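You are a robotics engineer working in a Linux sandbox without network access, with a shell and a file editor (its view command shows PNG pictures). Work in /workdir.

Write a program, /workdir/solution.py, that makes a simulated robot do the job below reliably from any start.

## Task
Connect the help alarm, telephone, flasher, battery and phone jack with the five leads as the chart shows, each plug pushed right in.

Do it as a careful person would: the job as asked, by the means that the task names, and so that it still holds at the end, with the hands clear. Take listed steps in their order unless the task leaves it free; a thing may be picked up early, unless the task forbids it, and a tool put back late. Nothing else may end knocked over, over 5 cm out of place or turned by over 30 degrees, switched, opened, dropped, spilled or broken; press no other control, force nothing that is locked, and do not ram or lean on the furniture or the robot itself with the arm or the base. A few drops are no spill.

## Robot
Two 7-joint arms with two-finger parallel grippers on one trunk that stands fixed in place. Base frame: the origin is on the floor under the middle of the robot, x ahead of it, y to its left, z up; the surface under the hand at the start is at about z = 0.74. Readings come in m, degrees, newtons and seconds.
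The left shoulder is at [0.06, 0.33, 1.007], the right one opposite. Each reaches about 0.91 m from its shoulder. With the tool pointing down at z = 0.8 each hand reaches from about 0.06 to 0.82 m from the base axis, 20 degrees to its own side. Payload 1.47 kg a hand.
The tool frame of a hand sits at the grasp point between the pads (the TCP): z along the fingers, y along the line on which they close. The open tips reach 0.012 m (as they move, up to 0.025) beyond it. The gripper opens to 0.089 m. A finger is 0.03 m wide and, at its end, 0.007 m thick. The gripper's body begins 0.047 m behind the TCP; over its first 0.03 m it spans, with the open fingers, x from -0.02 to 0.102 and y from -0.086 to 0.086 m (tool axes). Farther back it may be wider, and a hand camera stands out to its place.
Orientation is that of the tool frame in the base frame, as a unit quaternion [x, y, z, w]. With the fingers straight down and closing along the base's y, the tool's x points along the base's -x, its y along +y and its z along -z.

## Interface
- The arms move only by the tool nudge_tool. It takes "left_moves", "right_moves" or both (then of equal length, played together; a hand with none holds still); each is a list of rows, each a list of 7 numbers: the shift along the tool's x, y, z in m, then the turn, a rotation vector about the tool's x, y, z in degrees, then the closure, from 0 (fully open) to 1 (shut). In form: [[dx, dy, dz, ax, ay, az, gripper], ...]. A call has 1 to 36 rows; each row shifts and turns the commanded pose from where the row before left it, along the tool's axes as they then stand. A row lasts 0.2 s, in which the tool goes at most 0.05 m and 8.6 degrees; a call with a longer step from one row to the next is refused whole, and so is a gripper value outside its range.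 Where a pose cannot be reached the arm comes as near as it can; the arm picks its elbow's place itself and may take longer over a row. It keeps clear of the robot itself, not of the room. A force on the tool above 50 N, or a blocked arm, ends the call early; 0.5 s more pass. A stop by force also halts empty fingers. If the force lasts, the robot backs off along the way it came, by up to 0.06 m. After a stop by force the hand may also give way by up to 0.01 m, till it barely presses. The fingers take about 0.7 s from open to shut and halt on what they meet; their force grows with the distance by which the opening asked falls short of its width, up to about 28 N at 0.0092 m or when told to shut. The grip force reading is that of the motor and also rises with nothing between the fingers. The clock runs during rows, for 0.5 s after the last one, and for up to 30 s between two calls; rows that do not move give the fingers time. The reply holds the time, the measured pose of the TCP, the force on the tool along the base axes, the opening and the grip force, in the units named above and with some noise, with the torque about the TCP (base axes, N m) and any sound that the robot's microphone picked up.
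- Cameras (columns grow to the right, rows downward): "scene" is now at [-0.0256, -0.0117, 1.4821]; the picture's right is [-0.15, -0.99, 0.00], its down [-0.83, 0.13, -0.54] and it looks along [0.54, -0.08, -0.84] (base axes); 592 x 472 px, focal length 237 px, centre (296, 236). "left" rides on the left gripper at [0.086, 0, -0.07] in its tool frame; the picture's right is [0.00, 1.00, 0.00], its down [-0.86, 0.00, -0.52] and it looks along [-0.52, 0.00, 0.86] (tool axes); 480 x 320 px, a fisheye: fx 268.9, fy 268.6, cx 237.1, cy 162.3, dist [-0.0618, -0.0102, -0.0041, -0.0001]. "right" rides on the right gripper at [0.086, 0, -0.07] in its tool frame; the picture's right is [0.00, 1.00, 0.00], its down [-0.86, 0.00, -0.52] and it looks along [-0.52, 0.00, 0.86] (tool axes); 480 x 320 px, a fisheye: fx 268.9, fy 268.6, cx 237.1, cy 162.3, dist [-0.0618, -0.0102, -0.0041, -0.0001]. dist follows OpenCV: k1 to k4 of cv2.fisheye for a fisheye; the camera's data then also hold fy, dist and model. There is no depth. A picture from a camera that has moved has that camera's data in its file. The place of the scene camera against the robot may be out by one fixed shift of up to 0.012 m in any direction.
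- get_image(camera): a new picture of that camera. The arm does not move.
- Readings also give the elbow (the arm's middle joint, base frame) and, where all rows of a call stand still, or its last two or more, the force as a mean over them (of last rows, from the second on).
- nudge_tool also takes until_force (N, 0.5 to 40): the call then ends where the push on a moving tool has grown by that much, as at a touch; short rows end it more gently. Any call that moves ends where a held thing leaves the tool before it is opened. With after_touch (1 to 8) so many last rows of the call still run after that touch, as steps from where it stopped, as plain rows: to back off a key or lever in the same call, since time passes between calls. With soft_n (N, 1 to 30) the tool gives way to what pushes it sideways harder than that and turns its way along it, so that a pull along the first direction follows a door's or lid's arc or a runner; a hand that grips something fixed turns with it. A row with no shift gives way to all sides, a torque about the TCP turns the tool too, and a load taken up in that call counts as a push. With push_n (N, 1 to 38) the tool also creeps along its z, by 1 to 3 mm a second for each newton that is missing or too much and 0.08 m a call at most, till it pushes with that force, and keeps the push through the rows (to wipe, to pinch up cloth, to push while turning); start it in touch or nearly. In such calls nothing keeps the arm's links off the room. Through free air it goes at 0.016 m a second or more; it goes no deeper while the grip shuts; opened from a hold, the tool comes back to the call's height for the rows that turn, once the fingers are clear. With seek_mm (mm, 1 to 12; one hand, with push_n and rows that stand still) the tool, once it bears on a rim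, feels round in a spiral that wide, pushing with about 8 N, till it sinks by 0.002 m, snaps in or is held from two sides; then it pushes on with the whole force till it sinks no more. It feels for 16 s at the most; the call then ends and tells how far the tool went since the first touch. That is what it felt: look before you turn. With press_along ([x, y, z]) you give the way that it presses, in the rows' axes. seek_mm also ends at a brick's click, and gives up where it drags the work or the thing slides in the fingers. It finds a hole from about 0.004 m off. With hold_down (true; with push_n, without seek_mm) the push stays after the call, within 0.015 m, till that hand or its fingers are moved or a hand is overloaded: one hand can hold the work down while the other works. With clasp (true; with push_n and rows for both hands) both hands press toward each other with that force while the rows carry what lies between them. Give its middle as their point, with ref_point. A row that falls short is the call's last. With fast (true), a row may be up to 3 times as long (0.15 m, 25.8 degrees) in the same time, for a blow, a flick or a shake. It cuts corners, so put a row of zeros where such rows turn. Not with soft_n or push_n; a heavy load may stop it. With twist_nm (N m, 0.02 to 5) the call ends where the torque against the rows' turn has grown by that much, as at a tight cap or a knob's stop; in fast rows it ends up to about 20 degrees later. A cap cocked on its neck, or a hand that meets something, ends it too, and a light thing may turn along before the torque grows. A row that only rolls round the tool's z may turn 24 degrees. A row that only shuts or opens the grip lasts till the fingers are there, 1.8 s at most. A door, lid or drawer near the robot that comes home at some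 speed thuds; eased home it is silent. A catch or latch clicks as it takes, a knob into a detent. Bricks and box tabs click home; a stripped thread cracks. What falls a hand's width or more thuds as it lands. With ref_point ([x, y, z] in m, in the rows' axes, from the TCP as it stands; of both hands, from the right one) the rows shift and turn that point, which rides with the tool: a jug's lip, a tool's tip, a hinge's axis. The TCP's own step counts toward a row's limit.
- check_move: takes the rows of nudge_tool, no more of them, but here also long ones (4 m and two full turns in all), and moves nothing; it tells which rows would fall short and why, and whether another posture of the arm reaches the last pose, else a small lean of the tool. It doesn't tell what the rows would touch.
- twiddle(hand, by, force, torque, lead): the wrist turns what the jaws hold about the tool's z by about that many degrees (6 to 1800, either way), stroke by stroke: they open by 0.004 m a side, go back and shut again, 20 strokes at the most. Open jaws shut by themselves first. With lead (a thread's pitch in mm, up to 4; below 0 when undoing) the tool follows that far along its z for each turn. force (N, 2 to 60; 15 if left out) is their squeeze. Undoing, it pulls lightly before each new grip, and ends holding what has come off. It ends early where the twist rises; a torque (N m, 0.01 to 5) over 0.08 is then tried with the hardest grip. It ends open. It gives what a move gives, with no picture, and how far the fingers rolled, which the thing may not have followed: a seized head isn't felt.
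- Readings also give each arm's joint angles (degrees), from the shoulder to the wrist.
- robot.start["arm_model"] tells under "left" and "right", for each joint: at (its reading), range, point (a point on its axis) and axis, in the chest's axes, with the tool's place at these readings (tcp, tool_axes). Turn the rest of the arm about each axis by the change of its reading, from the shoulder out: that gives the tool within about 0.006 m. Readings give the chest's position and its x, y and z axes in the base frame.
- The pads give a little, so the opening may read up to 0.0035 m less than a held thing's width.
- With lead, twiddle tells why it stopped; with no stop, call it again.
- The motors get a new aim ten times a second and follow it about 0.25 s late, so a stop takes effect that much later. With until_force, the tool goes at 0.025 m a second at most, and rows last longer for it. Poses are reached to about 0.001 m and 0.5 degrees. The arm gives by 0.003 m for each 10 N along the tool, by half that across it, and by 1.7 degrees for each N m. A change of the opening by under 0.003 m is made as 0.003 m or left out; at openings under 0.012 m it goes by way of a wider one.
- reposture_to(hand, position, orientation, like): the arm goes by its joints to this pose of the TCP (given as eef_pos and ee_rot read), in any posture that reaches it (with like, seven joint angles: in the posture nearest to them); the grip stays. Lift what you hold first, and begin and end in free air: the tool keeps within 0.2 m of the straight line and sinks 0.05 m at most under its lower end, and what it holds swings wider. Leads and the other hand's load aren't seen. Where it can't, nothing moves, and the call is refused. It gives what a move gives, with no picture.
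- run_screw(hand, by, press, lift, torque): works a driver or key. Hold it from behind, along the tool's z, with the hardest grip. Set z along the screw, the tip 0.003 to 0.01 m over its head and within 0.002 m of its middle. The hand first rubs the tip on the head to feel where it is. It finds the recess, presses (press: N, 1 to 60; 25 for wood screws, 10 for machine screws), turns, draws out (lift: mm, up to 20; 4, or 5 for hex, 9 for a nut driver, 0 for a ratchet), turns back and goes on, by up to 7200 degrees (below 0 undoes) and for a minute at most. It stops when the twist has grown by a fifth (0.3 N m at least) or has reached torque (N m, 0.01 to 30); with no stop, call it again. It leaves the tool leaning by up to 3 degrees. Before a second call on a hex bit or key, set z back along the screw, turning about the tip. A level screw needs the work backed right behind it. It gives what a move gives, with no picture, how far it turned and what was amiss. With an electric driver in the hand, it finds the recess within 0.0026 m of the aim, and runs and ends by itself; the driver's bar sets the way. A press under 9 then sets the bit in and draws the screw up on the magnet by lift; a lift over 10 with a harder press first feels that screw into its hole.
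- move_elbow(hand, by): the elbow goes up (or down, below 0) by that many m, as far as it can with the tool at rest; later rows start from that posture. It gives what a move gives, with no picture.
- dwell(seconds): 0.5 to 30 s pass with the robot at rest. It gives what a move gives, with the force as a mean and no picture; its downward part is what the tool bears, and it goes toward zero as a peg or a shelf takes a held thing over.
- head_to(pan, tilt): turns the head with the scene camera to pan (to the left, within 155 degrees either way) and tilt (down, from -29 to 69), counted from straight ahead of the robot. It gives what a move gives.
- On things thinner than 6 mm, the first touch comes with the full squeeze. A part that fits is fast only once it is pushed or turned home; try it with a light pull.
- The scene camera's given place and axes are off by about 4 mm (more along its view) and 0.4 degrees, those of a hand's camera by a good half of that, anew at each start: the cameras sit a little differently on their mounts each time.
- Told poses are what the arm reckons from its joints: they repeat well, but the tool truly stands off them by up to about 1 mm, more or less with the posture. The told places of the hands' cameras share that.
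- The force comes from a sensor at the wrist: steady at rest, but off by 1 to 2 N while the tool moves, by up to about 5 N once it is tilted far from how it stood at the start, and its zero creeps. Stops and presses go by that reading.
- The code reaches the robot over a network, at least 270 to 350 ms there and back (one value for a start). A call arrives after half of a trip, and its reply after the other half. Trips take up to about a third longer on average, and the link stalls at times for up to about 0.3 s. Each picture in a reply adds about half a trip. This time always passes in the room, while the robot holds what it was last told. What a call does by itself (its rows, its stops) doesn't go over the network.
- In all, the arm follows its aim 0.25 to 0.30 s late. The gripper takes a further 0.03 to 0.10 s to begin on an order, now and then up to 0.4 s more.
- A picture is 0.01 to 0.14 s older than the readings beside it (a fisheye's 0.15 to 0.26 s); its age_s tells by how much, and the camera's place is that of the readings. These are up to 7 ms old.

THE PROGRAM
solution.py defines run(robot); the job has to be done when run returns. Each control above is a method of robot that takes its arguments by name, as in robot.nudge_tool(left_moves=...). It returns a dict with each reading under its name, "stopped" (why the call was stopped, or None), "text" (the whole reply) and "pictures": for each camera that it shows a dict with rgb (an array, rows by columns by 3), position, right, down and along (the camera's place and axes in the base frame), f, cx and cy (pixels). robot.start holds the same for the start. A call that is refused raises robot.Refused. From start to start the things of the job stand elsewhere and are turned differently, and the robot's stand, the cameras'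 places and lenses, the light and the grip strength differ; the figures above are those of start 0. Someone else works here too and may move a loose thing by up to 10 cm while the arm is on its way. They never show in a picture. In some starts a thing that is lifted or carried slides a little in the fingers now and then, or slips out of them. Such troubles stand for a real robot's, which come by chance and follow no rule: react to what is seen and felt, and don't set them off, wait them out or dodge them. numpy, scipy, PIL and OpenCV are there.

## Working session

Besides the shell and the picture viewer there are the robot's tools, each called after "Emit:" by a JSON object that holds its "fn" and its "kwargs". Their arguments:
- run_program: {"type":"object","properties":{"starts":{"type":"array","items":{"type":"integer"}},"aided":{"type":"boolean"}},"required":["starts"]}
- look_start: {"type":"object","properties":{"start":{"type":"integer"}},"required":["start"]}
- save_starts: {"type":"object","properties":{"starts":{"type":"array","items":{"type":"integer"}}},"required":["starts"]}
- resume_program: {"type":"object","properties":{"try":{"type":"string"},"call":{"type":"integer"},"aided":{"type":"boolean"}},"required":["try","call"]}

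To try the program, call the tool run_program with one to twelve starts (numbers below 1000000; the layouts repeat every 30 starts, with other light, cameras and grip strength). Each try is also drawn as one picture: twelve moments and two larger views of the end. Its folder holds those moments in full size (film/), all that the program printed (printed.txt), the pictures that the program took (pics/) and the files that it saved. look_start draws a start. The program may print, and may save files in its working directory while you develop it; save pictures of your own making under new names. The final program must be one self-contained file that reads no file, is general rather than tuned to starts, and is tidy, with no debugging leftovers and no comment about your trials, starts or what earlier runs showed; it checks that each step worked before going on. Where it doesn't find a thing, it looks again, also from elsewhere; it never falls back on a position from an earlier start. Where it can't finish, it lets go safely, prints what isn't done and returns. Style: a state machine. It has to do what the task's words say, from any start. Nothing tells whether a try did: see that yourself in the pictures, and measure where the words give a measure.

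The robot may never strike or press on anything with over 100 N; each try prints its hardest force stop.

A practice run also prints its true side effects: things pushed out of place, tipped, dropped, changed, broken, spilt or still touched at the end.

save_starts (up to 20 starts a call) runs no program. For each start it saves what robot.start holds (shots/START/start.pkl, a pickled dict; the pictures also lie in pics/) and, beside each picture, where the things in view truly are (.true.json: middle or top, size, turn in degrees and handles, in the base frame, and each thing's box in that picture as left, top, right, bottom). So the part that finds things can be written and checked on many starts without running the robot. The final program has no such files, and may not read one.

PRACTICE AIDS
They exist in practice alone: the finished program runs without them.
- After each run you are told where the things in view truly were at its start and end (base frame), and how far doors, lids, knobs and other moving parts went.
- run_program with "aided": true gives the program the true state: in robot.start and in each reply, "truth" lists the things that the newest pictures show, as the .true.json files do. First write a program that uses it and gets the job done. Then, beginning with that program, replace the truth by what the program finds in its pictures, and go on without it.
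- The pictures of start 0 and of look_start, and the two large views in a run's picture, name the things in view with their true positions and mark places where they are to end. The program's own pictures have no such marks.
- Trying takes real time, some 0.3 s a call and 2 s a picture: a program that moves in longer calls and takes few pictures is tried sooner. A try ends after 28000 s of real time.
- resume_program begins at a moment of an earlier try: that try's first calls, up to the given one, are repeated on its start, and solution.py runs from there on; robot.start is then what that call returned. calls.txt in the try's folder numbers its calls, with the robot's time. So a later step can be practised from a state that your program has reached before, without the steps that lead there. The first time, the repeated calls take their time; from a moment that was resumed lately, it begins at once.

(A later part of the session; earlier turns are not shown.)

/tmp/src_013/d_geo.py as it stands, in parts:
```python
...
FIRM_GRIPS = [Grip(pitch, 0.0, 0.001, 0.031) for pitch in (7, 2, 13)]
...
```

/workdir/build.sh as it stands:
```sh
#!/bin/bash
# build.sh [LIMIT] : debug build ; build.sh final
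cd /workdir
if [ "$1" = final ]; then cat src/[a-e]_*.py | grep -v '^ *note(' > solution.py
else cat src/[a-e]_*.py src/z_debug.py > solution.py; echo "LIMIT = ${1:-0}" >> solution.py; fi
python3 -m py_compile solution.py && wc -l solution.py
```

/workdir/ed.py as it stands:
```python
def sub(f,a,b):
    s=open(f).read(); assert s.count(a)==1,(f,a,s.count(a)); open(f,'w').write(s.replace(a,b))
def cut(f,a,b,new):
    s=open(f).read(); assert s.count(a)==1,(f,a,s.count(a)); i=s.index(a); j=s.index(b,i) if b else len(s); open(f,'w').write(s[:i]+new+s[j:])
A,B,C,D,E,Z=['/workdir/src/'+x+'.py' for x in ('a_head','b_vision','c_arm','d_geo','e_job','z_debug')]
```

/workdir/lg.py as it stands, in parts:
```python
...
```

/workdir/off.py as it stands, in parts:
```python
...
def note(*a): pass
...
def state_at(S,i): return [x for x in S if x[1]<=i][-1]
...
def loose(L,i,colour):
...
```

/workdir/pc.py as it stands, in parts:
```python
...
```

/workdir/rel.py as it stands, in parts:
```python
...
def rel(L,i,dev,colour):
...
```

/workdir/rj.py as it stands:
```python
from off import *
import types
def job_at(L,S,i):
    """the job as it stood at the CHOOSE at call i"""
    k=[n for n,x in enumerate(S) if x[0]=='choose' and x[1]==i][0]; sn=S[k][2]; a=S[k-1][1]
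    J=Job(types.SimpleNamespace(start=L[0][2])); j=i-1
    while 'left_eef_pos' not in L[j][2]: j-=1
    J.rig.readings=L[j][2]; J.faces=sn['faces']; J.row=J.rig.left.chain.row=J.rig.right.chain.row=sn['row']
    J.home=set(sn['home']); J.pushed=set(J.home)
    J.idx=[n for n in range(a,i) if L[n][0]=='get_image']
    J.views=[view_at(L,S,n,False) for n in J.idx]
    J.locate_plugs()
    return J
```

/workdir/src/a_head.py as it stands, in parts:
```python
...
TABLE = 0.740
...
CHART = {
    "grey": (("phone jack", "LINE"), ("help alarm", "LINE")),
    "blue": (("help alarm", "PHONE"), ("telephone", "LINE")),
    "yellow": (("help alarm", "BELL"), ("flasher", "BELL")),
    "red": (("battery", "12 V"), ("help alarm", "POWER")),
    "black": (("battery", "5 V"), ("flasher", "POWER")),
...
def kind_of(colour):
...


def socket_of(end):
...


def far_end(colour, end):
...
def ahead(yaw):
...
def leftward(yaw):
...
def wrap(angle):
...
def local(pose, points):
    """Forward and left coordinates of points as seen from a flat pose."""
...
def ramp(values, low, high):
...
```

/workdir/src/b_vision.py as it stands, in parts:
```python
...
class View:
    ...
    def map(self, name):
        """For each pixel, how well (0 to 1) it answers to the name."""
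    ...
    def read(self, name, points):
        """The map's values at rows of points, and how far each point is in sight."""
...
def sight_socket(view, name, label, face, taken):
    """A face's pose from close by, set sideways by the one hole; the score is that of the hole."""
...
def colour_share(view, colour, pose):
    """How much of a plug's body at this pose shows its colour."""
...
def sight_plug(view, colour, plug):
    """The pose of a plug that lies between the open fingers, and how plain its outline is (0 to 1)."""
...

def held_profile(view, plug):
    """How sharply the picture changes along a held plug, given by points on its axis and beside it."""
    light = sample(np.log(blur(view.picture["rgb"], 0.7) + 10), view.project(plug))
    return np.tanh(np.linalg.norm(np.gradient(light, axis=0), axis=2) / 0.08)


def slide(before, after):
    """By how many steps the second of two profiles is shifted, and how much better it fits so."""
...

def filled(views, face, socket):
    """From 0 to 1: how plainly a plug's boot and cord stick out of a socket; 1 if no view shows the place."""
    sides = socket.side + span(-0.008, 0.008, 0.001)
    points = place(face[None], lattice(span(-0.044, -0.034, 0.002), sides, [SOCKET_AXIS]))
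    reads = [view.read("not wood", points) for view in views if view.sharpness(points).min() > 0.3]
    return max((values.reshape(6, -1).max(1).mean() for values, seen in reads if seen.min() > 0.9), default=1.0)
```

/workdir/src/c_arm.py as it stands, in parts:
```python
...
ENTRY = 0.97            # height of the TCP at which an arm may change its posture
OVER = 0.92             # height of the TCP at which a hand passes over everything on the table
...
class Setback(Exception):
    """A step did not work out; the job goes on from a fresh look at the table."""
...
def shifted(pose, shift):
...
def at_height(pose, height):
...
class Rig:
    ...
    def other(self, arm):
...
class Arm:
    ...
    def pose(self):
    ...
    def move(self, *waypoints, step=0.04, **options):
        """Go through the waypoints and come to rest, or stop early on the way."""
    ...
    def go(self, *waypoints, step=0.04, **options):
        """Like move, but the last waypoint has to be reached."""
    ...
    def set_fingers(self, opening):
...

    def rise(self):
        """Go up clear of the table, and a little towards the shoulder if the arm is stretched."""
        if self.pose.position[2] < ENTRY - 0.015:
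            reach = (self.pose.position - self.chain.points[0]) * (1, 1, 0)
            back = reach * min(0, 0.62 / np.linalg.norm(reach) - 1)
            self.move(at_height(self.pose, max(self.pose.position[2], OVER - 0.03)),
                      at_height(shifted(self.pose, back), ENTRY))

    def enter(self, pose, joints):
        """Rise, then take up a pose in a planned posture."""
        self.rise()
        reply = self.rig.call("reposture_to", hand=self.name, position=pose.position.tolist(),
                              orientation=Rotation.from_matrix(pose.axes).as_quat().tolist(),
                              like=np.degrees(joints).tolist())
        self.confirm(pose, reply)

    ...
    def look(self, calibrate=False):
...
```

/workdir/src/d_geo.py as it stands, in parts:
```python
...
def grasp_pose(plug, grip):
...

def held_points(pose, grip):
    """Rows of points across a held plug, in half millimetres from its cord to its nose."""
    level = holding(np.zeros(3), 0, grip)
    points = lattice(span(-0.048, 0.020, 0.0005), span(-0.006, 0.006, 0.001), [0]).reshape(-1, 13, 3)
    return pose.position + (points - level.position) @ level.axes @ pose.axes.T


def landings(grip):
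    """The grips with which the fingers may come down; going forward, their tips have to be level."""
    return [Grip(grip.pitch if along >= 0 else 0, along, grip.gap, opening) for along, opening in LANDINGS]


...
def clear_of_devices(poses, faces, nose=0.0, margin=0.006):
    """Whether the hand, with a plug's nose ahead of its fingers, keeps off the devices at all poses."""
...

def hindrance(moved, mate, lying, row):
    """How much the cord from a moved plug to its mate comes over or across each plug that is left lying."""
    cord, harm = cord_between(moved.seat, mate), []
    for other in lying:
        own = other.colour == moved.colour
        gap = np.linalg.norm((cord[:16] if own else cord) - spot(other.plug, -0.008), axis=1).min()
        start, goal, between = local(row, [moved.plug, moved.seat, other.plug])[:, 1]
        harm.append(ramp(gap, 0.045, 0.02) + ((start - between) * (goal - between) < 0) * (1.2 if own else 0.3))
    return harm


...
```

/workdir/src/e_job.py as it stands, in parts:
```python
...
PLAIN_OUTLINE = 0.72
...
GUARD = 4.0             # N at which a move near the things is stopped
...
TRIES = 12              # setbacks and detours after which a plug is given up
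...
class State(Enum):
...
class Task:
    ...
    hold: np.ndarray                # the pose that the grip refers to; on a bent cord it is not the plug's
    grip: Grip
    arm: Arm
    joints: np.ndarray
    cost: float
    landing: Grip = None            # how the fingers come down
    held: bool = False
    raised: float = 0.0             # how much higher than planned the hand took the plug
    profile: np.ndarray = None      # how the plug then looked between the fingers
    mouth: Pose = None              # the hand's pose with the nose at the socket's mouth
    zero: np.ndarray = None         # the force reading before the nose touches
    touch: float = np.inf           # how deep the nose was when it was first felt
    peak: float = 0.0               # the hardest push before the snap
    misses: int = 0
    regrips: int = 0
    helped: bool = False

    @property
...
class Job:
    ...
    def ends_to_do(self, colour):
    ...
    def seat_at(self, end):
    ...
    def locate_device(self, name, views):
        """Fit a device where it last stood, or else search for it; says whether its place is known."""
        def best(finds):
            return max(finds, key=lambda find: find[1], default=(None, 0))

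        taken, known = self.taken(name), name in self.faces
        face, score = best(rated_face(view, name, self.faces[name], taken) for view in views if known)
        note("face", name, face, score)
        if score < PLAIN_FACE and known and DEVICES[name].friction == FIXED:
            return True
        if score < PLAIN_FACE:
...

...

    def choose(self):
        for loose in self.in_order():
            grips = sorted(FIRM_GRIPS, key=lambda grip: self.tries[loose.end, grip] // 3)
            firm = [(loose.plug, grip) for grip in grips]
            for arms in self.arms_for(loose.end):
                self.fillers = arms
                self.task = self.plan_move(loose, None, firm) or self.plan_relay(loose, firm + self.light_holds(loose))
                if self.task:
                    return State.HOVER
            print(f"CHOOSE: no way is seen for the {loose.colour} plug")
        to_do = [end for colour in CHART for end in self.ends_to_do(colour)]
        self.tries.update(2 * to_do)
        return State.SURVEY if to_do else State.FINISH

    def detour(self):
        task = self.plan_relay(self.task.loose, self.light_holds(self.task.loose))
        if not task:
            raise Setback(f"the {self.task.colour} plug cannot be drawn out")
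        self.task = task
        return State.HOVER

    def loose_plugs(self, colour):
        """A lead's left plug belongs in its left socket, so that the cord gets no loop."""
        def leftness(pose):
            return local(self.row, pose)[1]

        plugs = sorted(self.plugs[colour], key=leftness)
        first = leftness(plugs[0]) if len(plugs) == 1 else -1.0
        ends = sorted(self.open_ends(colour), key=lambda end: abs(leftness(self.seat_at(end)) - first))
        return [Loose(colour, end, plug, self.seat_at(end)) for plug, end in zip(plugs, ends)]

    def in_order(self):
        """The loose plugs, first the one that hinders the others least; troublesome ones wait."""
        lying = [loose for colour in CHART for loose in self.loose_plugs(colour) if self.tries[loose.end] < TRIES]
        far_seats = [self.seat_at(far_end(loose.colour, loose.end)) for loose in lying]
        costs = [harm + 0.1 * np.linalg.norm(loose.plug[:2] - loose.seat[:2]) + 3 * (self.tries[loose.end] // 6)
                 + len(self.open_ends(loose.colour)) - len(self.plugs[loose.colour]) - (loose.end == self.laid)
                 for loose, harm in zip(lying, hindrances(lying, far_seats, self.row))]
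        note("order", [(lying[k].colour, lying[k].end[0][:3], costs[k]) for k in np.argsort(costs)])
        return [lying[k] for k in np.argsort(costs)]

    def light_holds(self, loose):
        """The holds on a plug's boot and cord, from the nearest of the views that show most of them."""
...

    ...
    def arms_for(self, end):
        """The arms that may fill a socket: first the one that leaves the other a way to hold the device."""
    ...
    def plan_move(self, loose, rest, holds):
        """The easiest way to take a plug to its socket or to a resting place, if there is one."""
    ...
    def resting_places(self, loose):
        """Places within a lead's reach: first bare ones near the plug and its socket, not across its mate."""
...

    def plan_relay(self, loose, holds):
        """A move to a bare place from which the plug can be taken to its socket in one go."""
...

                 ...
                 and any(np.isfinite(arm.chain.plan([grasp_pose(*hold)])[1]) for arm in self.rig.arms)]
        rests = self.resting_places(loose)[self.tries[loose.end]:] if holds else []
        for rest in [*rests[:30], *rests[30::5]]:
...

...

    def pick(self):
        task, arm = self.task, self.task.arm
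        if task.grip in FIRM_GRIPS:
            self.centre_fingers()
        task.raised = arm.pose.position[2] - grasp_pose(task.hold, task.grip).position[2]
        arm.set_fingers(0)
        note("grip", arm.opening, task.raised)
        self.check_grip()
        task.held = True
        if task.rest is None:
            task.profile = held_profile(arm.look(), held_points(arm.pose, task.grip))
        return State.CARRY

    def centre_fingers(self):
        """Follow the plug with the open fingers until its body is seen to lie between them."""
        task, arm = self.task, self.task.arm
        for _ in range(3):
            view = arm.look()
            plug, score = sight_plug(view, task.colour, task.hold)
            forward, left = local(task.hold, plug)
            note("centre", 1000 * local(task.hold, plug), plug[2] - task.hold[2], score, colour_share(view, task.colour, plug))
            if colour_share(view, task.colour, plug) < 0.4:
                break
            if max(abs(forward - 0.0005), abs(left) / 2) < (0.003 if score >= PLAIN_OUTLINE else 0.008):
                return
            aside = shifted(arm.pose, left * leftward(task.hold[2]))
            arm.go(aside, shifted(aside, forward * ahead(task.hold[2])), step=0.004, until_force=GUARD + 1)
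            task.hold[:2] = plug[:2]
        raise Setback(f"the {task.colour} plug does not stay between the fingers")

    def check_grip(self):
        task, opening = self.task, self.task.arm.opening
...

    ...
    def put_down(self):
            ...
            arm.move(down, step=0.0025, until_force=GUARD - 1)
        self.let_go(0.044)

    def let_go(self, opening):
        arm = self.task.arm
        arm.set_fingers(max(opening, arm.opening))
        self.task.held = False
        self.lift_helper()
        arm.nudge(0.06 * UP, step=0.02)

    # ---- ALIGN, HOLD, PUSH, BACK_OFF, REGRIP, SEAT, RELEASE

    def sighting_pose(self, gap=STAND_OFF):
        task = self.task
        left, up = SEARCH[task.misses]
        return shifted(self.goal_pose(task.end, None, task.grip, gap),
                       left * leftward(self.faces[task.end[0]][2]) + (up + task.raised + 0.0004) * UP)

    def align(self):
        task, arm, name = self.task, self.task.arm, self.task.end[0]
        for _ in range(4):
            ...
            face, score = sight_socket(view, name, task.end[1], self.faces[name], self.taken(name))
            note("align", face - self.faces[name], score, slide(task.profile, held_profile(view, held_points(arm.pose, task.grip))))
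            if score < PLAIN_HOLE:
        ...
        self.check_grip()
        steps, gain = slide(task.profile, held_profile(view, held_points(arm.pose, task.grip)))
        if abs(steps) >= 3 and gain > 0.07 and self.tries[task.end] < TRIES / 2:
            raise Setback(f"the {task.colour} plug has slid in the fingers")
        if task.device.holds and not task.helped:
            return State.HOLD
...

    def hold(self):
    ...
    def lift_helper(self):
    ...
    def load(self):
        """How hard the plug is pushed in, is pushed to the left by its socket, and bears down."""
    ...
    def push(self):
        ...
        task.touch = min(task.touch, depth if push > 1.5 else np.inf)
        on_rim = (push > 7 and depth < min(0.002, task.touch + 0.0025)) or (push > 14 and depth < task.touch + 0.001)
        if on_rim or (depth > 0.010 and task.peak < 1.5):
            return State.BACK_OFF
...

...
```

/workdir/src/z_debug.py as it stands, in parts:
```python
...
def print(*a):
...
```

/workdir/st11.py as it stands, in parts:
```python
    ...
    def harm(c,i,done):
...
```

```bash
cd /workdir && cat > inh.py <<'EOF'
from off import *
def inh(L,i,h,c):
    j=i
    while h+'_eef_pos' not in L[j][2]: j-=1
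    q=L[j][2]; p=np.array(q[h+'_eef_pos']); R=Rotation.from_quat(q[h+'_ee_rot']).as_matrix(); yaw=np.degrees(np.arctan2(-R[1,0],-R[0,0]))
    P=[t for t in L[i][2].get('truth',[]) if t['name']==c+' plug']
    if not P: return None
    t=min(P,key=lambda t:np.linalg.norm(t['centre']-p))
    return (1000*local([*p[:2],yaw],t['centre'])).round(1),round(1000*(t['centre'][2]-p[2]),1),'yaw',round(wrap(t['yaw']+90-yaw)),'tilt',t.get('tilt'),'z',t['centre'][2],t.get('foot_top_z')
if __name__=='__main__':
    L,S=load(*sys.argv[1:3])
    for i in eval(sys.argv[3]):
        t=state_at(S,i)[2]['task']; print(i,state_at(S,i)[0],*inh(L,i,t['arm'],t['colour']))
EOF
python3 inh.py 21 72 '(81,83,84,85,292,294,295,304,305,306,317,323)'; python3 rel.py 21 72 '(304,323,329)' 'help alarm' red;  python3 nt.py 21 43 462 480 | cut -c1-150; python3 inh.py 21 43 '(474,475,476,477,478)'; python3 pc.py 21 72:r:82,85 72:l:293,296 43:l:473,478
```

```text
81 pick [7.6 0.4] -20.6 yaw -1 tilt 90 z 0.747 [0.74, 0.753]
83 carry [8.6 0.3] -21.0 yaw -1 tilt 90 z 0.752 [0.745, 0.759]
84 carry [8.1 0.5] -19.5 yaw 0 tilt 91 z 0.778 [0.77, 0.786]
85 align [8.1 0.5] -19.5 yaw 0 tilt 91 z 0.778 [0.77, 0.786]
292 pick [9.2 0.6] -21.0 yaw 0 tilt 90 z 0.747 [0.74, 0.753]
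294 carry [8.8 0.3] -21.4 yaw 0 tilt 90 z 0.751 [0.744, 0.758]
295 carry [9.5 0.3] -21.2 yaw 0 tilt 90 z 0.776 [0.769, 0.783]
304 align [9.6 0.6] -21.1 yaw 1 tilt 90 z 0.777 [0.77, 0.783]
305 push [9.4 0.1] -21.1 yaw 0 tilt 87 z 0.777 [0.769, 0.785]
306 push [9.7 0.2] -21.4 yaw 0 tilt 87 z 0.777 [0.769, 0.785]
317 push [9.2 0.2] -20.6 yaw 0 tilt 83 z 0.777 [0.767, 0.786]
323 push [ 8.3 -0.2] -21.1 yaw 0 tilt 87 z 0.777 [0.769, 0.785]
304 nudge (array([  0.6892,  -0.0062, -15.    ]), [(array([-23.7, -78.6]), 0.777, 1.0), (array([   0.1, -178.9]), 0.776, 7.0)])
323 nudge (array([  0.6892,  -0.0062, -15.    ]), [(array([-20.5, -78.8]), 0.777, 1.0), (array([   0.1, -178.9]), 0.776, 7.0)])
329 nudge (array([  0.6892,  -0.0062, -15.    ]), [(array([-20.5, -78.8]), 0.777, 1.0), (array([   0.1, -178.9]), 0.776, 7.0)])
  462 order [[grey pho 0.34] [blue hel 1.15]]
HOVER call 462 t 946 real 2634 grey [phone jack LINE] left [  0.5113   0.1114 -59.5   ] None [7 0.0000 0.0010 0.0310] 0.35 [ 54.   1. -30. 117.   5.  
  466 hover [-0.0003 -0.0032 -5.3   ]
  466 landings [49 125 6 145 161 234 4 218 128 43 119 0 59]
LAND call 466 t 962 real 2656
  468 land [0 -0.0070 0.0010 0.0310] -0.0004
  470 centre [8.4997 3.9791] -1.50 0.81 0.80
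  472 centre [-0.1003 -0.0209] -1.50 0.85 1.00
  473 grip 0.0152 0.0001
  477 align [-0.0047 -0.0028  0.    ] 0.78 [13 0.32]
  479 align [-0.0002  0.0001  0.    ] 0.86 [12 0.17]
  479 PRINT ALIGN: the grey plug has slid in the fingers
RECOVER call 479 t 998 real 2834
474 carry [7.6 1.3] -21.7 yaw 1 tilt 90 z 0.751 [0.745, 0.758]
475 carry [8.4 2.4] -21.0 yaw 1 tilt 90 z 0.777 [0.77, 0.783]
476 align [8.4 2.4] -21.0 yaw 1 tilt 90 z 0.777 [0.77, 0.784]
477 align [8.9 2.4] -20.7 yaw 0 tilt 90 z 0.777 [0.77, 0.783]
478 align [8.9 2.4] -20.7 yaw 0 tilt 90 z 0.777 [0.77, 0.783]
```

View /workdir/v/a.png

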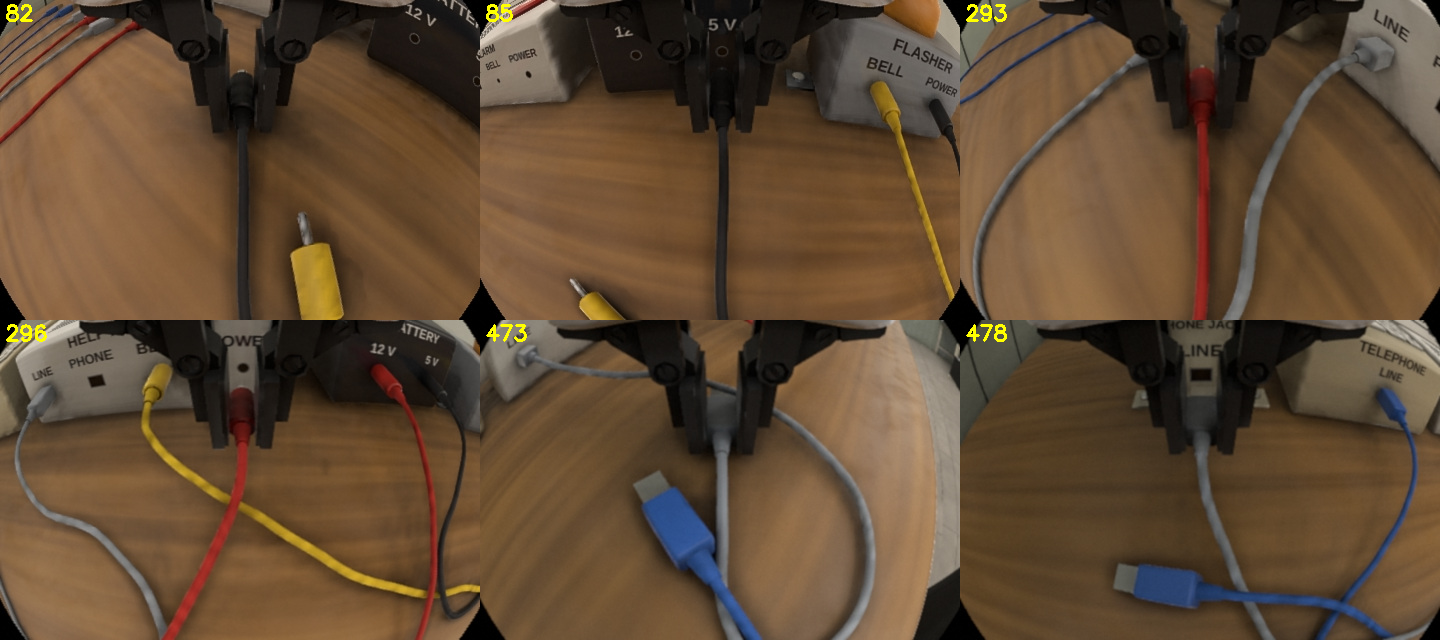

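```bash
cd /workdir && cat > bo.py <<'EOF'
from inh import *
import rel as RL,glob,re
for f in sorted(glob.glob('runs/*/notes.txt')):
    r,s=map(int,re.findall(r'\d+',f))
    if r not in eval(sys.argv[1]): continue
    txt=open(f).read().split('\n')
    if not any(l.startswith('BACK_OFF') for l in txt): continue
    L,S=load(r,s); P=[]
    for k,l in enumerate(txt):
        w=l.split()
        if w[:1]==['ALIGN']: P=[]
        if w[1:2]==['push']: P.append('%.1f:%.0f'%(float(w[2]),float(w[5])))
        if w[:1]==['BACK_OFF']:
            i=int(w[2])-1; t=state_at(S,i)[2]['task']; w=txt[k+1].split(); P.append('%.1f:%.0f'%(float(w[2]),float(w[5])))
            x=RL.rel(L,i,t['end'][0],t['colour']) if t['end'][0] in('help alarm',) else None
            if x: p=min(x[1],key=lambda p:abs(p[0][1]-1000*socket_of(t['end']).side)); x='in %.1f side %.1f'%(p[0][0]+13+1000*kind_of(t['colour']).nose,p[0][1]-1000*socket_of(t['end']).side)
            print(r,s,i,t['colour'],t['end'][0][:5],' '.join(P[1:]),x,*inh(L,i,t['arm'],t['colour'])[:8]); last=t['end']
        if w[:1]==['SEAT'] and state_at(S,int(w[2]))[2]['task']['end']==globals().get('last'): print('   then',' '.join(P[1:])); last=None
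EOF
python3 bo.py '(12,13,14,15,21)'; python3 - <<'EOF'
import glob,numpy as np
D={7:[],10:[],12:[]}
for f in sorted(glob.glob('/workdir/runs/0[12][15]*/notes.txt')):
    if '011' in f: continue
    for l in open(f):
        w=l.split()
        if w[:1]==['ALIGN']: P=[]
        if w[1:2]==['push'] and w[8]=='False': P.append((float(w[2]),float(w[5])))
        if w[:1]==['SEAT']:
            A=np.array(P); m=np.maximum.accumulate(A[:,1])
            for k in D:
                if m[-1]>k: D[k].append(np.interp(k,m,A[:,0]))
for k in D: print(k,np.sort(D[k])[:12].round(1))
EOF
```

```text
7 [1.7 1.7 1.8 2.  2.3 2.3 2.4 2.6 2.7 3.  3.1 3.1]
10 [2.3 2.6 2.9 3.2 3.2 3.7 3.8 4.3 4.3 4.4 4.4 4.6]
12 [2.4 3.  3.5 3.7 3.8 4.4 4.5 4.6 4.9 4.9 5.2 5.2]Traceback (most recent call last):
  File "/workdir/bo.py", line 8, in <module>
    L,S=load(r,s); P=[]
        ~~~~^^^^^
  File "/workdir/lg.py", line 4, in load
    d=pickle.load(open(glob.glob(f'/workdir/runs/{int(run):03d}_start{start}*')[0]+'/log.pkl','rb'))
                  ~~~~^^^^^^^^^^^^^^^^^^^^^^^^^^^^^^^^^^^^^^^^^^^^^^^^^^^^^^^^^^^^^^^^^^^^^^^^^^^^^
FileNotFoundError: [Errno 2] No such file or directory: '/workdir/runs/012_start62/log.pkl'
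```

```bash
cd /workdir && python3 bo.py '(13,14,15,21)'; df -h /workdir | tail -1; du -sh runs
```

```text
/dev/vda        252G  2.6G   79G   4% /
880M	runsTraceback (most recent call last):
  File "/workdir/bo.py", line 8, in <module>
    L,S=load(r,s); P=[]
        ~~~~^^^^^
  File "/workdir/lg.py", line 4, in load
    d=pickle.load(open(glob.glob(f'/workdir/runs/{int(run):03d}_start{start}*')[0]+'/log.pkl','rb'))
                  ~~~~^^^^^^^^^^^^^^^^^^^^^^^^^^^^^^^^^^^^^^^^^^^^^^^^^^^^^^^^^^^^^^^^^^^^^^^^^^^^^
FileNotFoundError: [Errno 2] No such file or directory: '/workdir/runs/013_start88/log.pkl'
```

```bash
cd /workdir && python3 bo.py '(14,15,21)'
```

```text
14 34 67 grey help  0.8:5 1.6:7 in 8.3 side 0.6 [15.8 -1. ] -20.5 yaw 0 tilt 91 z 0.776
   then 0.4:3 1.9:6 3.1:9 4.4:12
14 34 111 black flash 2.9:0 3.9:0 7.5:0 10.3:0 None [-13.2  -0.3] -21.3 yaw 0 tilt 89 z 0.776
   then 1.7:0 4.1:1 5.8:4 6.8:8 8.1:11 9.2:16
14 34 509 grey phone -3.0:5 -0.9:5 -0.0:9 None [17.1 -1.1] -21.8 yaw 0 tilt 89 z 0.776
14 34 516 grey phone -3.3:5 -1.3:5 -0.4:10 None [16.3 -1.5] -21.7 yaw 0 tilt 87 z 0.777
14 34 520 grey phone  None [16.3 -0.9] -21.3 yaw 0 tilt 87 z 0.775
14 34 525 grey phone  None [17.  -1.4] -21.5 yaw 0 tilt 87 z 0.775
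14 34 530 grey phone  None [16.7 -1.5] -21.2 yaw -1 tilt 87 z 0.776
   then 1.2:5 1.7:6 2.5:10 3.6:13 5.8:16
15 37 236 red help  -0.4:6 0.5:9 in 4.0 side -0.5 [10.8 -0.5] -21.1 yaw 0 tilt 89 z 0.776
15 37 242 red help  -0.4:6 0.5:8 in 4.0 side -0.5 [10.8 -0.5] -20.9 yaw 1 tilt 85 z 0.778
15 37 247 red help  -2.7:11 in 1.0 side -0.7 [10.9 -0.2] -20.8 yaw 1 tilt 86 z 0.775
15 37 253 red help  -0.4:7 0.6:9 in 3.9 side 0.5 [10.6 -0.1] -21.3 yaw 0 tilt 87 z 0.777
15 37 259 red help  -1.1:5 -0.2:7 in 3.0 side -0.6 [10.5 -0.1] -20.7 yaw 1 tilt 88 z 0.777
   then 2.0:0 3.3:3 4.6:6 5.8:10 6.3:13 7.5:18 9.7:20
15 39 292 red help  -0.2:5 0.6:6 1.6:9 in 3.9 side 0.2 [10.5 -0.5] -21.2 yaw 0 tilt 89 z 0.776
15 39 299 red help  0.2:4 0.7:6 2.0:8 in 3.9 side 0.2 [10.3 -0.2] -21.0 yaw 0 tilt 87 z 0.777
15 39 305 red help  0.1:5 0.9:7 in 2.9 side 0.0 [10.3 -0.1] -20.7 yaw 0 tilt 90 z 0.776
   then 0.2:4 1.4:6 2.3:9 2.8:11 3.2:13 4.2:17
15 39 453 grey help   in -5.4 side -0.3 [7.9 0.9] -19.2 yaw 0 tilt 82 z 0.779
15 39 457 grey help  -3.1:7 in -3.2 side -0.4 [8.1 0. ] -19.1 yaw 0 tilt 82 z 0.78
   then -2.7:7 -0.6:6 1.4:6 3.1:7 4.7:10 6.7:12 6.7:20 7.2:26 9.0:-2 9.2:4 10.2:11 11.2:16 12.1:21 14.2:24 17.4:22 19.9:23
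15 86 311 red help  0.3:5 0.7:6 1.5:9 in 2.7 side 0.0 [10.4  0.4] -21.1 yaw 1 tilt 87 z 0.777
   then 0.2:3 1.4:6 2.1:8 2.3:10 2.6:13 3.1:15 3.9:17 4.6:22 7.2:22 11.3:19
21 67 376 yellow help  1.9:1 1.9:6 2.0:10 2.1:12 2.4:15 in 3.3 side -0.7 [ 8.7 -0.3] -18.5 yaw 2 tilt 78 z 0.779
   then 2.0:0 3.7:0 5.1:5 5.7:8 6.5:12 6.6:16 6.7:21 6.9:26 10.6:1 12.9:3 14.4:6 16.1:9 17.8:10
21 72 306 red help  0.2:5 0.9:8 in 3.5 side -0.6 [9.7 0.2] -21.4 yaw 0 tilt 87 z 0.777
21 72 312 red help  0.7:5 1.6:7 in 3.5 side -0.6 [9.4 0.3] -20.6 yaw 1 tilt 83 z 0.779
21 72 317 red help  -0.3:9 in 1.5 side -1.1 [9.2 0.2] -20.6 yaw 0 tilt 83 z 0.777
21 72 323 red help  0.2:4 1.6:7 in 2.5 side -0.8 [ 8.3 -0.2] -21.1 yaw 0 tilt 87 z 0.777
21 72 329 red help  0.7:5 1.7:8 in 2.5 side -0.8 [8.2 0.3] -21.1 yaw 0 tilt 88 z 0.777
   then 1.5:2 2.2:5 2.8:6 3.5:8 5.0:11 5.6:15 6.0:18 6.4:22 7.3:25
```

```bash
cd /workdir && python3 - <<'EOF'
from ed import *
sub(E,"""        on_rim = (push > 7 and depth < min(0.002, task.touch + 0.0025)) or (push > 14 and depth < task.touch + 0.001)
""","""        on_rim = push > 13 and depth < task.touch + 0.0012
""")
sub(E,"""        steps, gain = slide(task.profile, held_profile(view, held_points(arm.pose, task.grip)))
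        if abs(steps) >= 3 and gain > 0.07 and self.tries[task.end] < TRIES / 2:
            raise Setback(f"the {task.colour} plug has slid in the fingers")
""","")
sub(E,", score, slide(task.profile, held_profile(view, held_points(arm.pose, task.grip))))",", score)")
sub(E,"""            view = arm.look()
            face, score = sight_socket(view, name,""","""            face, score = sight_socket(arm.look(), name,""")
sub(E,"""        if task.rest is None:
            task.profile = held_profile(arm.look(), held_points(arm.pose, task.grip))
""","")
sub(E,"""    profile: np.ndarray = None      # how the plug then looked between the fingers
""","")
cut(B,"def held_profile(","def filled(","")
cut(D,"def held_points(","def landings(","")
EOF
python3 nt.py 21 43 343 455 | grep -v "hold\|^SURVEY\|^RECOVER\|^LAND" | cut -c1-130; python3 pc.py 21 43:l:348,352,357,372,382,451
```

```text
  344 order [[blue hel 0.61] [grey pho 1.62] [blue tel 3.02]]
HOVER call 344 t 715 real 1951 blue [help alarm PHONE] left [ 0.5597  0.2757 15.    ] None [7 0.0000 0.0010 0.0310] 0.45 [ -80.   
  349 hover [-0.0003 -0.0004 -0.7   ]
  349 landings [198 157 216 110 37 1 203 0 0 162 0 0 168]
  351 land [7 0.0260 0.0010 0.0310] 0.0005
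  353 centre [-17.0353  -7.5645] 6.50 0.81 1.00
  355 centre [-14.4676  -7.1912] 11.50 0.81 1.00
  357 centre [-14.3629  -6.4608] 17.50 0.78 1.00
  358 PRINT PICK: the blue plug does not stay between the fingers
  368 order [[blue hel 0.61] [grey pho 0.62] [blue tel 1.40]]
HOVER call 368 t 759 real 2088 blue [help alarm PHONE] left [ 0.5084  0.2346 27.    ] None [7 0.0000 0.0010 0.0310] 0.28 [ -17.   
  373 hover [-0.0003 -0.0004  0.5   ]
  373 landings [265 235 246 196 135 58 179 8 0 133 0 0 158]
  375 land [7 0.0380 0.0010 0.0190] 0.0001
  378 centre [-16.0845  -7.2813] 1.50 0.84 1.00
  380 centre [-15.6  -7.7] 0.0000 0.82 1.00
  382 centre [-13.0002  -6.9817] 1.50 0.82 1.00
  383 PRINT PICK: the blue plug does not stay between the fingers
  393 order [[blue tel 0.38] [grey pho 0.63] [blue hel 1.61]]
HOVER call 393 t 809 real 2237 blue [telephone LINE] left [ 0.5381  0.3741 16.2   ] None [7 0.0000 0.0010 0.0310] 0.75 [ -91.   43
  397 hover [ 0.0001 -0.0013 -2.2   ]
  397 landings [0 0 0 0 0 0 0 0 0 0 0 0 0]
  399 land [7 0.0000 0.0010 0.0310] 0.0003
  400 centre [ 1.6 -0.7] 0.0000 0.84 1.00
  401 grip 0.0152 0.0003
  405 align [ 0.0034 -0.0006  0.    ] 0.85 [0 0.0000]
HOLD call 405 t 842 real 2326
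  414 align [ 0.0007 -0.0001  0.    ] 0.83 [0 0.0000]
  416 align [-0.0015  0.0003  0.    ] 0.81 [0 0.0000]
    push -2.7:0,0,0 | 1.6:2,0,-0 | 3.2:3,0,-0 | 5.4:6,1,1 | 7.2:9,1,1 | 10.2:8,0,1* | 11.3:14,0,2*
  428 PRINT the blue plug is in LINE of the telephone
  437 order [[blue hel 0.32] [grey pho 0.33]]
HOVER call 437 t 898 real 2485 blue [help alarm PHONE] left [0.5205 0.1868 6.    ] None [7 0.0000 0.0010 0.0310] 0.45 [  -2.   -4.
  442 hover [ 0.0009 -0.0005  1.8   ]
  442 landings [264 277 210 270 225 149 140 69 11 109 0 0 138]
  444 land [7 0.0380 0.0010 0.0190] 0.0002
  447 centre [-17.3009  -5.048 ] -6.50 0.84 1.00
  449 centre [-12.5598  -3.132 ] -11.00 0.79 1.00
  451 centre [-8.4779 -1.4616] -13.00 0.79 1.00
  452 PRINT PICK: the blue plug does not stay between the fingers
none 357 []
none 382 []
none 451 []
```

View /workdir/v/a.png

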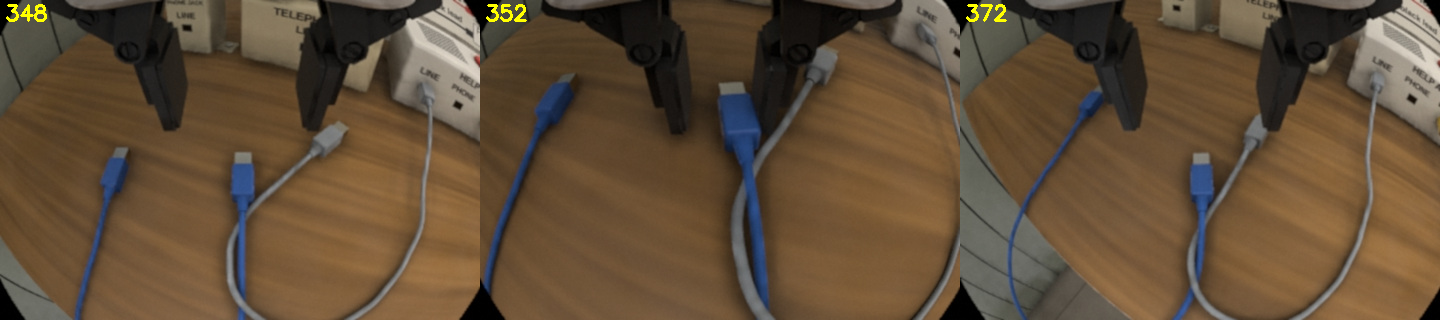

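```bash
cd /workdir && python3 - <<'EOF'
from ed import *
cut(E,"    def pick(self):","    def check_grip(",'''    def pick(self):
        task, arm = self.task, self.task.arm
        centred = task.grip in FIRM_GRIPS and self.centre_fingers()
        task.raised = arm.pose.position[2] - grasp_pose(task.hold, task.grip).position[2]
        arm.set_fingers(0)
        note("grip", arm.opening, task.raised)
        self.check_grip()
        task.held = True
        if task.rest is None and not centred:
            raise Setback(f"the {task.colour} plug does not lie right in the fingers")
        return State.CARRY

    def centre_fingers(self):
        """Follow the plug with the open fingers; says whether its body is seen to lie right between them."""
        task, arm = self.task, self.task.arm
        for most in (0.040, 0.008, 0.0):
            view = arm.look()
            plug, score = sight_plug(view, task.colour, task.hold)
            forward, left = local(task.hold, plug)
            note("centre", 1000 * local(task.hold, plug), plug[2] - task.hold[2], score, colour_share(view, task.colour, plug))
            if colour_share(view, task.colour, plug) < 0.4:
                raise Setback(f"the {task.colour} plug is not between the fingers")
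            error = max(abs(forward - 0.0005), abs(left) / 2) - (0.003 if score >= PLAIN_OUTLINE else 0.008)
            if not 0 < error < most:
                return error <= 0
            aside = shifted(arm.pose, left * leftward(task.hold[2]))
            arm.go(aside, shifted(aside, forward * ahead(task.hold[2])), step=0.004, until_force=GUARD + 1)
            task.hold[:2] = plug[:2]

''')
sub(D,'''        harm.append(ramp(gap, 0.045, 0.02) + ((start - between) * (goal - between) < 0) * (1.2 if own else 0.3))
''','''        forward, left = local(moved.seat, other.plug)
        harm.append(ramp(gap, 0.045, 0.02) + ((start - between) * (goal - between) < 0) * (1.2 if own else 0.3)
                    + 1.5 * ramp(forward, -0.14, -0.11) * ramp(abs(left), 0.055, 0.035))
''')
sub(D,'''"""How much the cord from a moved plug to its mate comes over or across each plug that is left lying."""''','''"""How much a moved plug and the cord to its mate come over or across each plug that is left lying."""''')
EOF
cat > od.py <<'EOF'
from off import *
import types,glob,re
def short(l): return {'black':'k'}.get(l.colour,l.colour[0])+l.end[0][0].upper()
done=set()
for f in sorted(glob.glob('runs/*/log.pkl'))[::-1]:
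    r,s=map(int,re.findall(r'\d+',f))
    if r not in (14,15,21) or s%30 in done: continue
    done.add(s%30); L,S=load(r,s); k=[x for x in S if x[0]=='choose'][0]
    J=Job(types.SimpleNamespace(start=L[0][2])); J.faces=k[2]['faces']; J.row=k[2]['row']
    J.plugs={c:loose(L,0,c) for c in CHART}; out=[]
    while len(J.home)<10:
        o=J.in_order()
        if not o: break
        l=o[0]; far=far_end(l.colour,l.end); mate=[x.plug for x in o if x.end==far] or [J.seat_at(far)]
        h=hindrance(l,mate[0],o[1:],J.row)
        out.append(short(l)+''.join('(%s%.1f)'%(short(x),v) for x,v in zip(o[1:],h) if v>0.6))
        J.home.add(l.end); J.plugs[l.colour]=[p for p in J.plugs[l.colour] if p is not l.plug]
    print(s,' '.join(out))
EOF
python3 od.py
```

```text
72 yF kF(yH0.6) kB rB yH rH gH bH gP(bT1.3) bT
70 kF(yF0.8)(yH1.0) kB rB rH gH yH yF bH(gP1.0) gP(bT1.5) bT
67 gH yF kF kB yH(rB1.9) rB rH bH(gP0.7) bT(gP1.6) gP
47 yF kF kB rB rH yH bH gP bT gH
46 kF(yF1.4)(yH0.8) kB rB rH gH yH yF bH(gP0.9) bT(gP2.5) gP
45 yF kF(yH0.9) kB rB yH rH gH bH gP bT
44 gH rB(kB1.3) yH yF kF kB rH bH(gP1.2) bT(gP0.8) gP
43 yF kF(yH1.3) kB rB rH yH gH(bH0.9) bH gP bT
86 gP bT yF(yH1.8) kF kB rB(gH1.0) yH rH bH gH
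39 yF kF(yH1.2) kB yH gP(bT0.8)(bH0.6) rB(gH1.3) rH bH bT gH
38 gH yF(kF1.0) kF kB(yH0.9) rB rH yH bH bT(gP2.5) gP
92 gH yF kF(yH1.3) kB(yH1.0) rB rH yH bH bT gP
88 yF(yH2.5) kF rB(gH0.9) kB rH gH yH bH bT(gP1.2) gP
34 yF gH kF(yH0.8) rB(yH1.1) yH kB rH bH(gP1.3) bT(gP2.5) gP
```

```bash
cd /workdir && python3 - <<'EOF'
from ed import *
cut(E,"    def choose(self):","    def loose_plugs(",'''    def choose(self):
        lying = self.in_order()
        for loose in lying:
            self.task = self.plan_clearing(loose, [other for other in lying if other is not loose]) \\
                or self.plan_plugging(loose)
            if self.task:
                return State.HOVER
            print(f"CHOOSE: no way is seen for the {loose.colour} plug")
        to_do = [end for colour in CHART for end in self.ends_to_do(colour)]
        self.tries.update(2 * to_do)
        return State.SURVEY if to_do else State.FINISH

    def detour(self):
        loose = self.task.loose
        task = self.plan_relay(loose, self.light_holds(loose), self.resting_places(loose))
        if not task:
            raise Setback(f"the {loose.colour} plug cannot be drawn out")
        self.task = task
        return State.HOVER

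    def plan_plugging(self, loose):
        """A move that takes a plug to its socket, or else to a place from which that can be done."""
        firm = self.firm_holds(loose)
        for arms in self.arms_for(loose.end):
            self.fillers = arms
            task = self.plan_move(loose, None, firm) \\
                or self.plan_relay(loose, firm + self.light_holds(loose), self.resting_places(loose))
            if task:
                return task
        return None

    def plan_clearing(self, loose, others):
        """A move that first takes away a plug which this one, once seated, would shut in."""
        far, self.fillers = far_end(loose.colour, loose.end), self.rig.arms
        mate = next((other.plug for other in others if other.end == far), self.seat_at(far))
        for other in others:
            if shadow(loose.seat, other.plug) > 0.5 and self.tries[other.end] < 2:
                moved = [other._replace(plug=rest) for rest in self.resting_places(other)]
                rests = [one.plug for one, harm in zip(moved, hindrance(loose, mate, moved, self.row)) if harm < 0.9]
                note("clearing", loose.end, other.end, len(moved), len(rests))
                return self.plan_relay(other, self.firm_holds(other), rests)
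        return None

''')
sub(E,'''    def light_holds(self, loose):''','''    def firm_holds(self, loose):
        return [(loose.plug, grip) for grip in sorted(FIRM_GRIPS, key=lambda grip: self.tries[loose.end, grip] // 3)]

    def light_holds(self, loose):''')
sub(E,"    def plan_relay(self, loose, holds):","    def plan_relay(self, loose, holds, rests):")
sub(E,"        rests = self.resting_places(loose)[self.tries[loose.end]:] if holds else []","        rests = rests[self.tries[loose.end]:] if holds else []")
sub(D,'''        forward, left = local(moved.seat, other.plug)
        harm.append(ramp(gap, 0.045, 0.02) + ((start - between) * (goal - between) < 0) * (1.2 if own else 0.3)
                    + 1.5 * ramp(forward, -0.14, -0.11) * ramp(abs(left), 0.055, 0.035))
''','''        crossing = ((start - between) * (goal - between) < 0) * (1.2 if own else 0.3)
        harm.append(ramp(gap, 0.045, 0.02) + crossing + shadow(moved.seat, other.plug))
''')
sub(D,'''def hindrance(moved,''','''def shadow(seat, plug):
    """From 0 to 1: how squarely a loose plug lies in front of a seated one, under its hanging cord."""
    forward, left = local(seat, plug)
    return ramp(forward, -0.14, -0.11) * ramp(abs(left), 0.05, 0.03)


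def hindrance(moved,''')
cut(E,"    def let_go(self, opening):","    # ---- ALIGN",'''    def let_go(self, opening):
        """Open the fingers and rise; a cord that clings to them is given slack until it drops off."""
        arm = self.task.arm
        arm.set_fingers(max(opening, arm.opening))
        self.task.held = False
        self.lift_helper()
        for _ in range(6):
            if arm.rise(until_force=GUARD):
                break
            note("! clinging")
            slack = shifted(arm.pose, 0.03 * ahead(self.row[2]))
            if arm.pose.position[2] > TABLE + 0.08:
                arm.set_fingers(0.014)
            if clear_of_devices([slack], self.faces, 0.04):
                arm.move(slack, until_force=GUARD)

''')
cut(C,"    def rise(self):","    def enter(",'''    def rise(self, **options):
        """Go up clear of the table, and towards the shoulder if the arm is stretched; says if nothing stopped it."""
        if self.pose.position[2] > ENTRY - 0.015:
            return True
        reach = (self.pose.position - self.chain.points[0]) * (1, 1, 0)
        back = reach * min(0, 0.62 / np.linalg.norm(reach) - 1)
        return not self.move(at_height(self.pose, max(self.pose.position[2], OVER - 0.03)),
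                             at_height(shifted(self.pose, back), ENTRY), **options)["stopped"]

''')
sub(E,"self.let_go(0.044)","self.let_go(0.036)")
EOF
cat > ev17.py <<'EOF'
from rj import *
import off
off.note=lambda *a: a[0]=='clearing' and print('   ',*a)
for a in sys.argv[1:]:
    r,s=map(int,a.split(':')); L,S=load(r,s)
    for k,x in enumerate(S):
        if x[0]=='choose' and 6<=len(x[2]['home'])<=8 and S[k-2][0]=='release':
            J=job_at(L,S,x[1]); t0=time.time(); J.choose(); t=J.task; o=S[k+1][2]['task']
            print(s,x[1],t.colour,t.end[0],t.plug.round(3),t.rest,'was',o['colour'],o['end'][0],'%.0fs'%(time.time()-t0))
EOF
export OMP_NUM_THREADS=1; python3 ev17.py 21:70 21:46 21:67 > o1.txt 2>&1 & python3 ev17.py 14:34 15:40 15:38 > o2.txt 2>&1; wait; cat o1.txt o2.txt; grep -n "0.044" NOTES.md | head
```

```text
70 263 yellow flasher [  0.549  -0.317 -64.6  ] None was yellow flasher 0s
70 303 blue help alarm [ 0.483  0.32  12.7  ] None was blue help alarm 0s
    clearing ('telephone', 'LINE') ('phone jack', 'LINE') 120 93
70 348 grey phone jack [0.508 0.231 5.5  ] [0.5171 0.3027 5.16  ] was blue telephone 1s
46 260 yellow flasher [  0.495  -0.423 -65.3  ] None was yellow flasher 0s
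    clearing ('phone jack', 'LINE') ('telephone', 'LINE') 374 265
46 297 blue telephone [ 0.496  0.31  -7.7  ] [0.4289 0.2679 8.76  ] was grey phone jack 1s
46 353 blue help alarm [ 0.478  0.211 -8.5  ] None was blue help alarm 0s
67 303 yellow help alarm [ 0.532 -0.204 23.3  ] None was yellow help alarm 0s
67 413 blue help alarm [  0.535   0.262 -21.5  ] None was blue help alarm 0s
67 458 blue telephone [ 0.574  0.342 55.3  ] None was blue telephone 1s
34 344 yellow help alarm [ 0.444 -0.185 82.3  ] None was yellow help alarm 0s
34 388 blue help alarm [  0.539   0.283 -19.3  ] None was blue help alarm 0s
    clearing ('telephone', 'LINE') ('phone jack', 'LINE') 124 97
34 433 grey phone jack [0.541 0.201 9.   ] [ 0.6     0.2786 -6.4   ] was blue telephone 1s
40 276 yellow flasher [  0.544  -0.313 -75.1  ] None was yellow flasher 0s
40 315 blue help alarm [ 0.483  0.32  13.2  ] None was blue help alarm 0s
    clearing ('telephone', 'LINE') ('phone jack', 'LINE') 118 95
40 360 grey phone jack [0.505 0.233 9.7  ] [0.5162 0.3026 4.9   ] was blue telephone 1s
38 252 yellow help alarm [ 0.575 -0.231  2.5  ] [ 0.5517 -0.0902 11.32  ] was yellow help alarm 1s
38 316 blue help alarm [  0.396   0.247 -13.3  ] None was blue help alarm 0s
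38 361 grey phone jack [ 0.472  0.211 10.8  ] [  0.4565   0.2621 -19.    ] was blue telephone 4s
```

```bash
cd /workdir && python3 - <<'EOF'
from ed import *
sub(E,"self.let_go(0.036)","self.let_go(0.044)")
EOF
cat > lint.py <<'EOF'
import ast,builtins,re,symtable
s=open('solution.py').read(); t=ast.parse(s)
top=symtable.symtable(s,'s','exec'); G={x.get_name() for x in top.get_symbols() if x.is_assigned() or x.is_imported() or x.is_namespace()}
def walk(tb):
    for x in tb.get_symbols():
        if x.is_global() and x.is_referenced() and x.get_name() not in G and not hasattr(builtins,x.get_name()): print('undefined',x.get_name(),tb.get_name())
    for c in tb.get_children(): walk(c)
walk(top)
for n in G|{n.name for n in ast.walk(t) if isinstance(n,ast.FunctionDef)}:
    if len(re.findall(r'\b'+n+r'\b',s,re.I))<2: print('unused',n)
for f in ast.walk(t):
    if isinstance(f,ast.FunctionDef):
        N=[n for n in ast.walk(f) if isinstance(n,ast.Name)]
        for n in ({n.id for n in N if isinstance(n.ctx,ast.Store)}|{a.arg for a in f.args.args})-{n.id for n in N if isinstance(n.ctx,ast.Load)}-{'_','self'}: print('unused local',f.name,n)
for i,l in enumerate(s.split('\n')):
    if len(l)>120: print('long',i+1,l[:60])
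EOF
./build.sh final; python3 lint.py; ./build.sh 0; OMP_NUM_THREADS=1 python3 st12.py; rm -rf bak/src_022; cp -r src bak/src_022
```

```text
1778 solution.py
1858 solution.py
1 00000000 00000000 gLI:L yBE:R> yBE:R kPO:R k5 :R r12:R rPO:R bPH:L gLI:L(2,0)> bLI:L 9s
2  00000000 gLI:L yBE:R kPO:R k5 :R r12:R rPO:R yBE:R bPH:L(2,0) bLI:L gLI:L 3s
3  00000000 gLI:L yBE:R kPO:R k5 :R r12:R rPO:R yBE:R bPH:L bLI:L gLI:L 4s
4  00000000 yBE:R gLI:L yBE:R kPO:R r12:R k5 :R rPO:R bPH:L gLI:L> bLI:L> 16s
5  00000000 yBE:R r12:R yBE:R kPO:R k5 :R rPO:R gLI:L bPH:L bLI:L gLI:L(2,0) 4s
6  00000000 bLI:L yBE:R(2,0) kPO:R k5 :R r12:R rPO:R bPH:L gLI:L gLI:L yBE:R 3s
11  00000000 yBE:R kPO:R k5 :R r12:R yBE:L rPO:L gLI:L bPH:L bLI:L> gLI:L(2,0) 3s
19  00000000 yBE:R kPO:R k5 :R yBE:R> r12:R rPO:R gLI:L bPH:L bLI:L> gLI:L 4s
21  00000000 kPO:R k5 :R r12:R rPO:R gLI:L yBE:R yBE:R bPH:L(13,0) gLI:L> bLI:L 7s
26  00000000 gLI:R(2,0)> bLI:L yBE:R> yBE:R kPO:R k5 :R r12:R rPO:L bPH:L gLI:L 5s
27  00000000 yBE:R kPO:R k5 :R r12:R gLI:L rPO:L yBE:R bPH:L> gLI:L> bLI:L(2,0) 7s
28  00000000 r12:R yBE:R> yBE:R kPO:R(13,0) k5 :R rPO:R gLI:L bPH:L bLI:L gLI:L 7s
```

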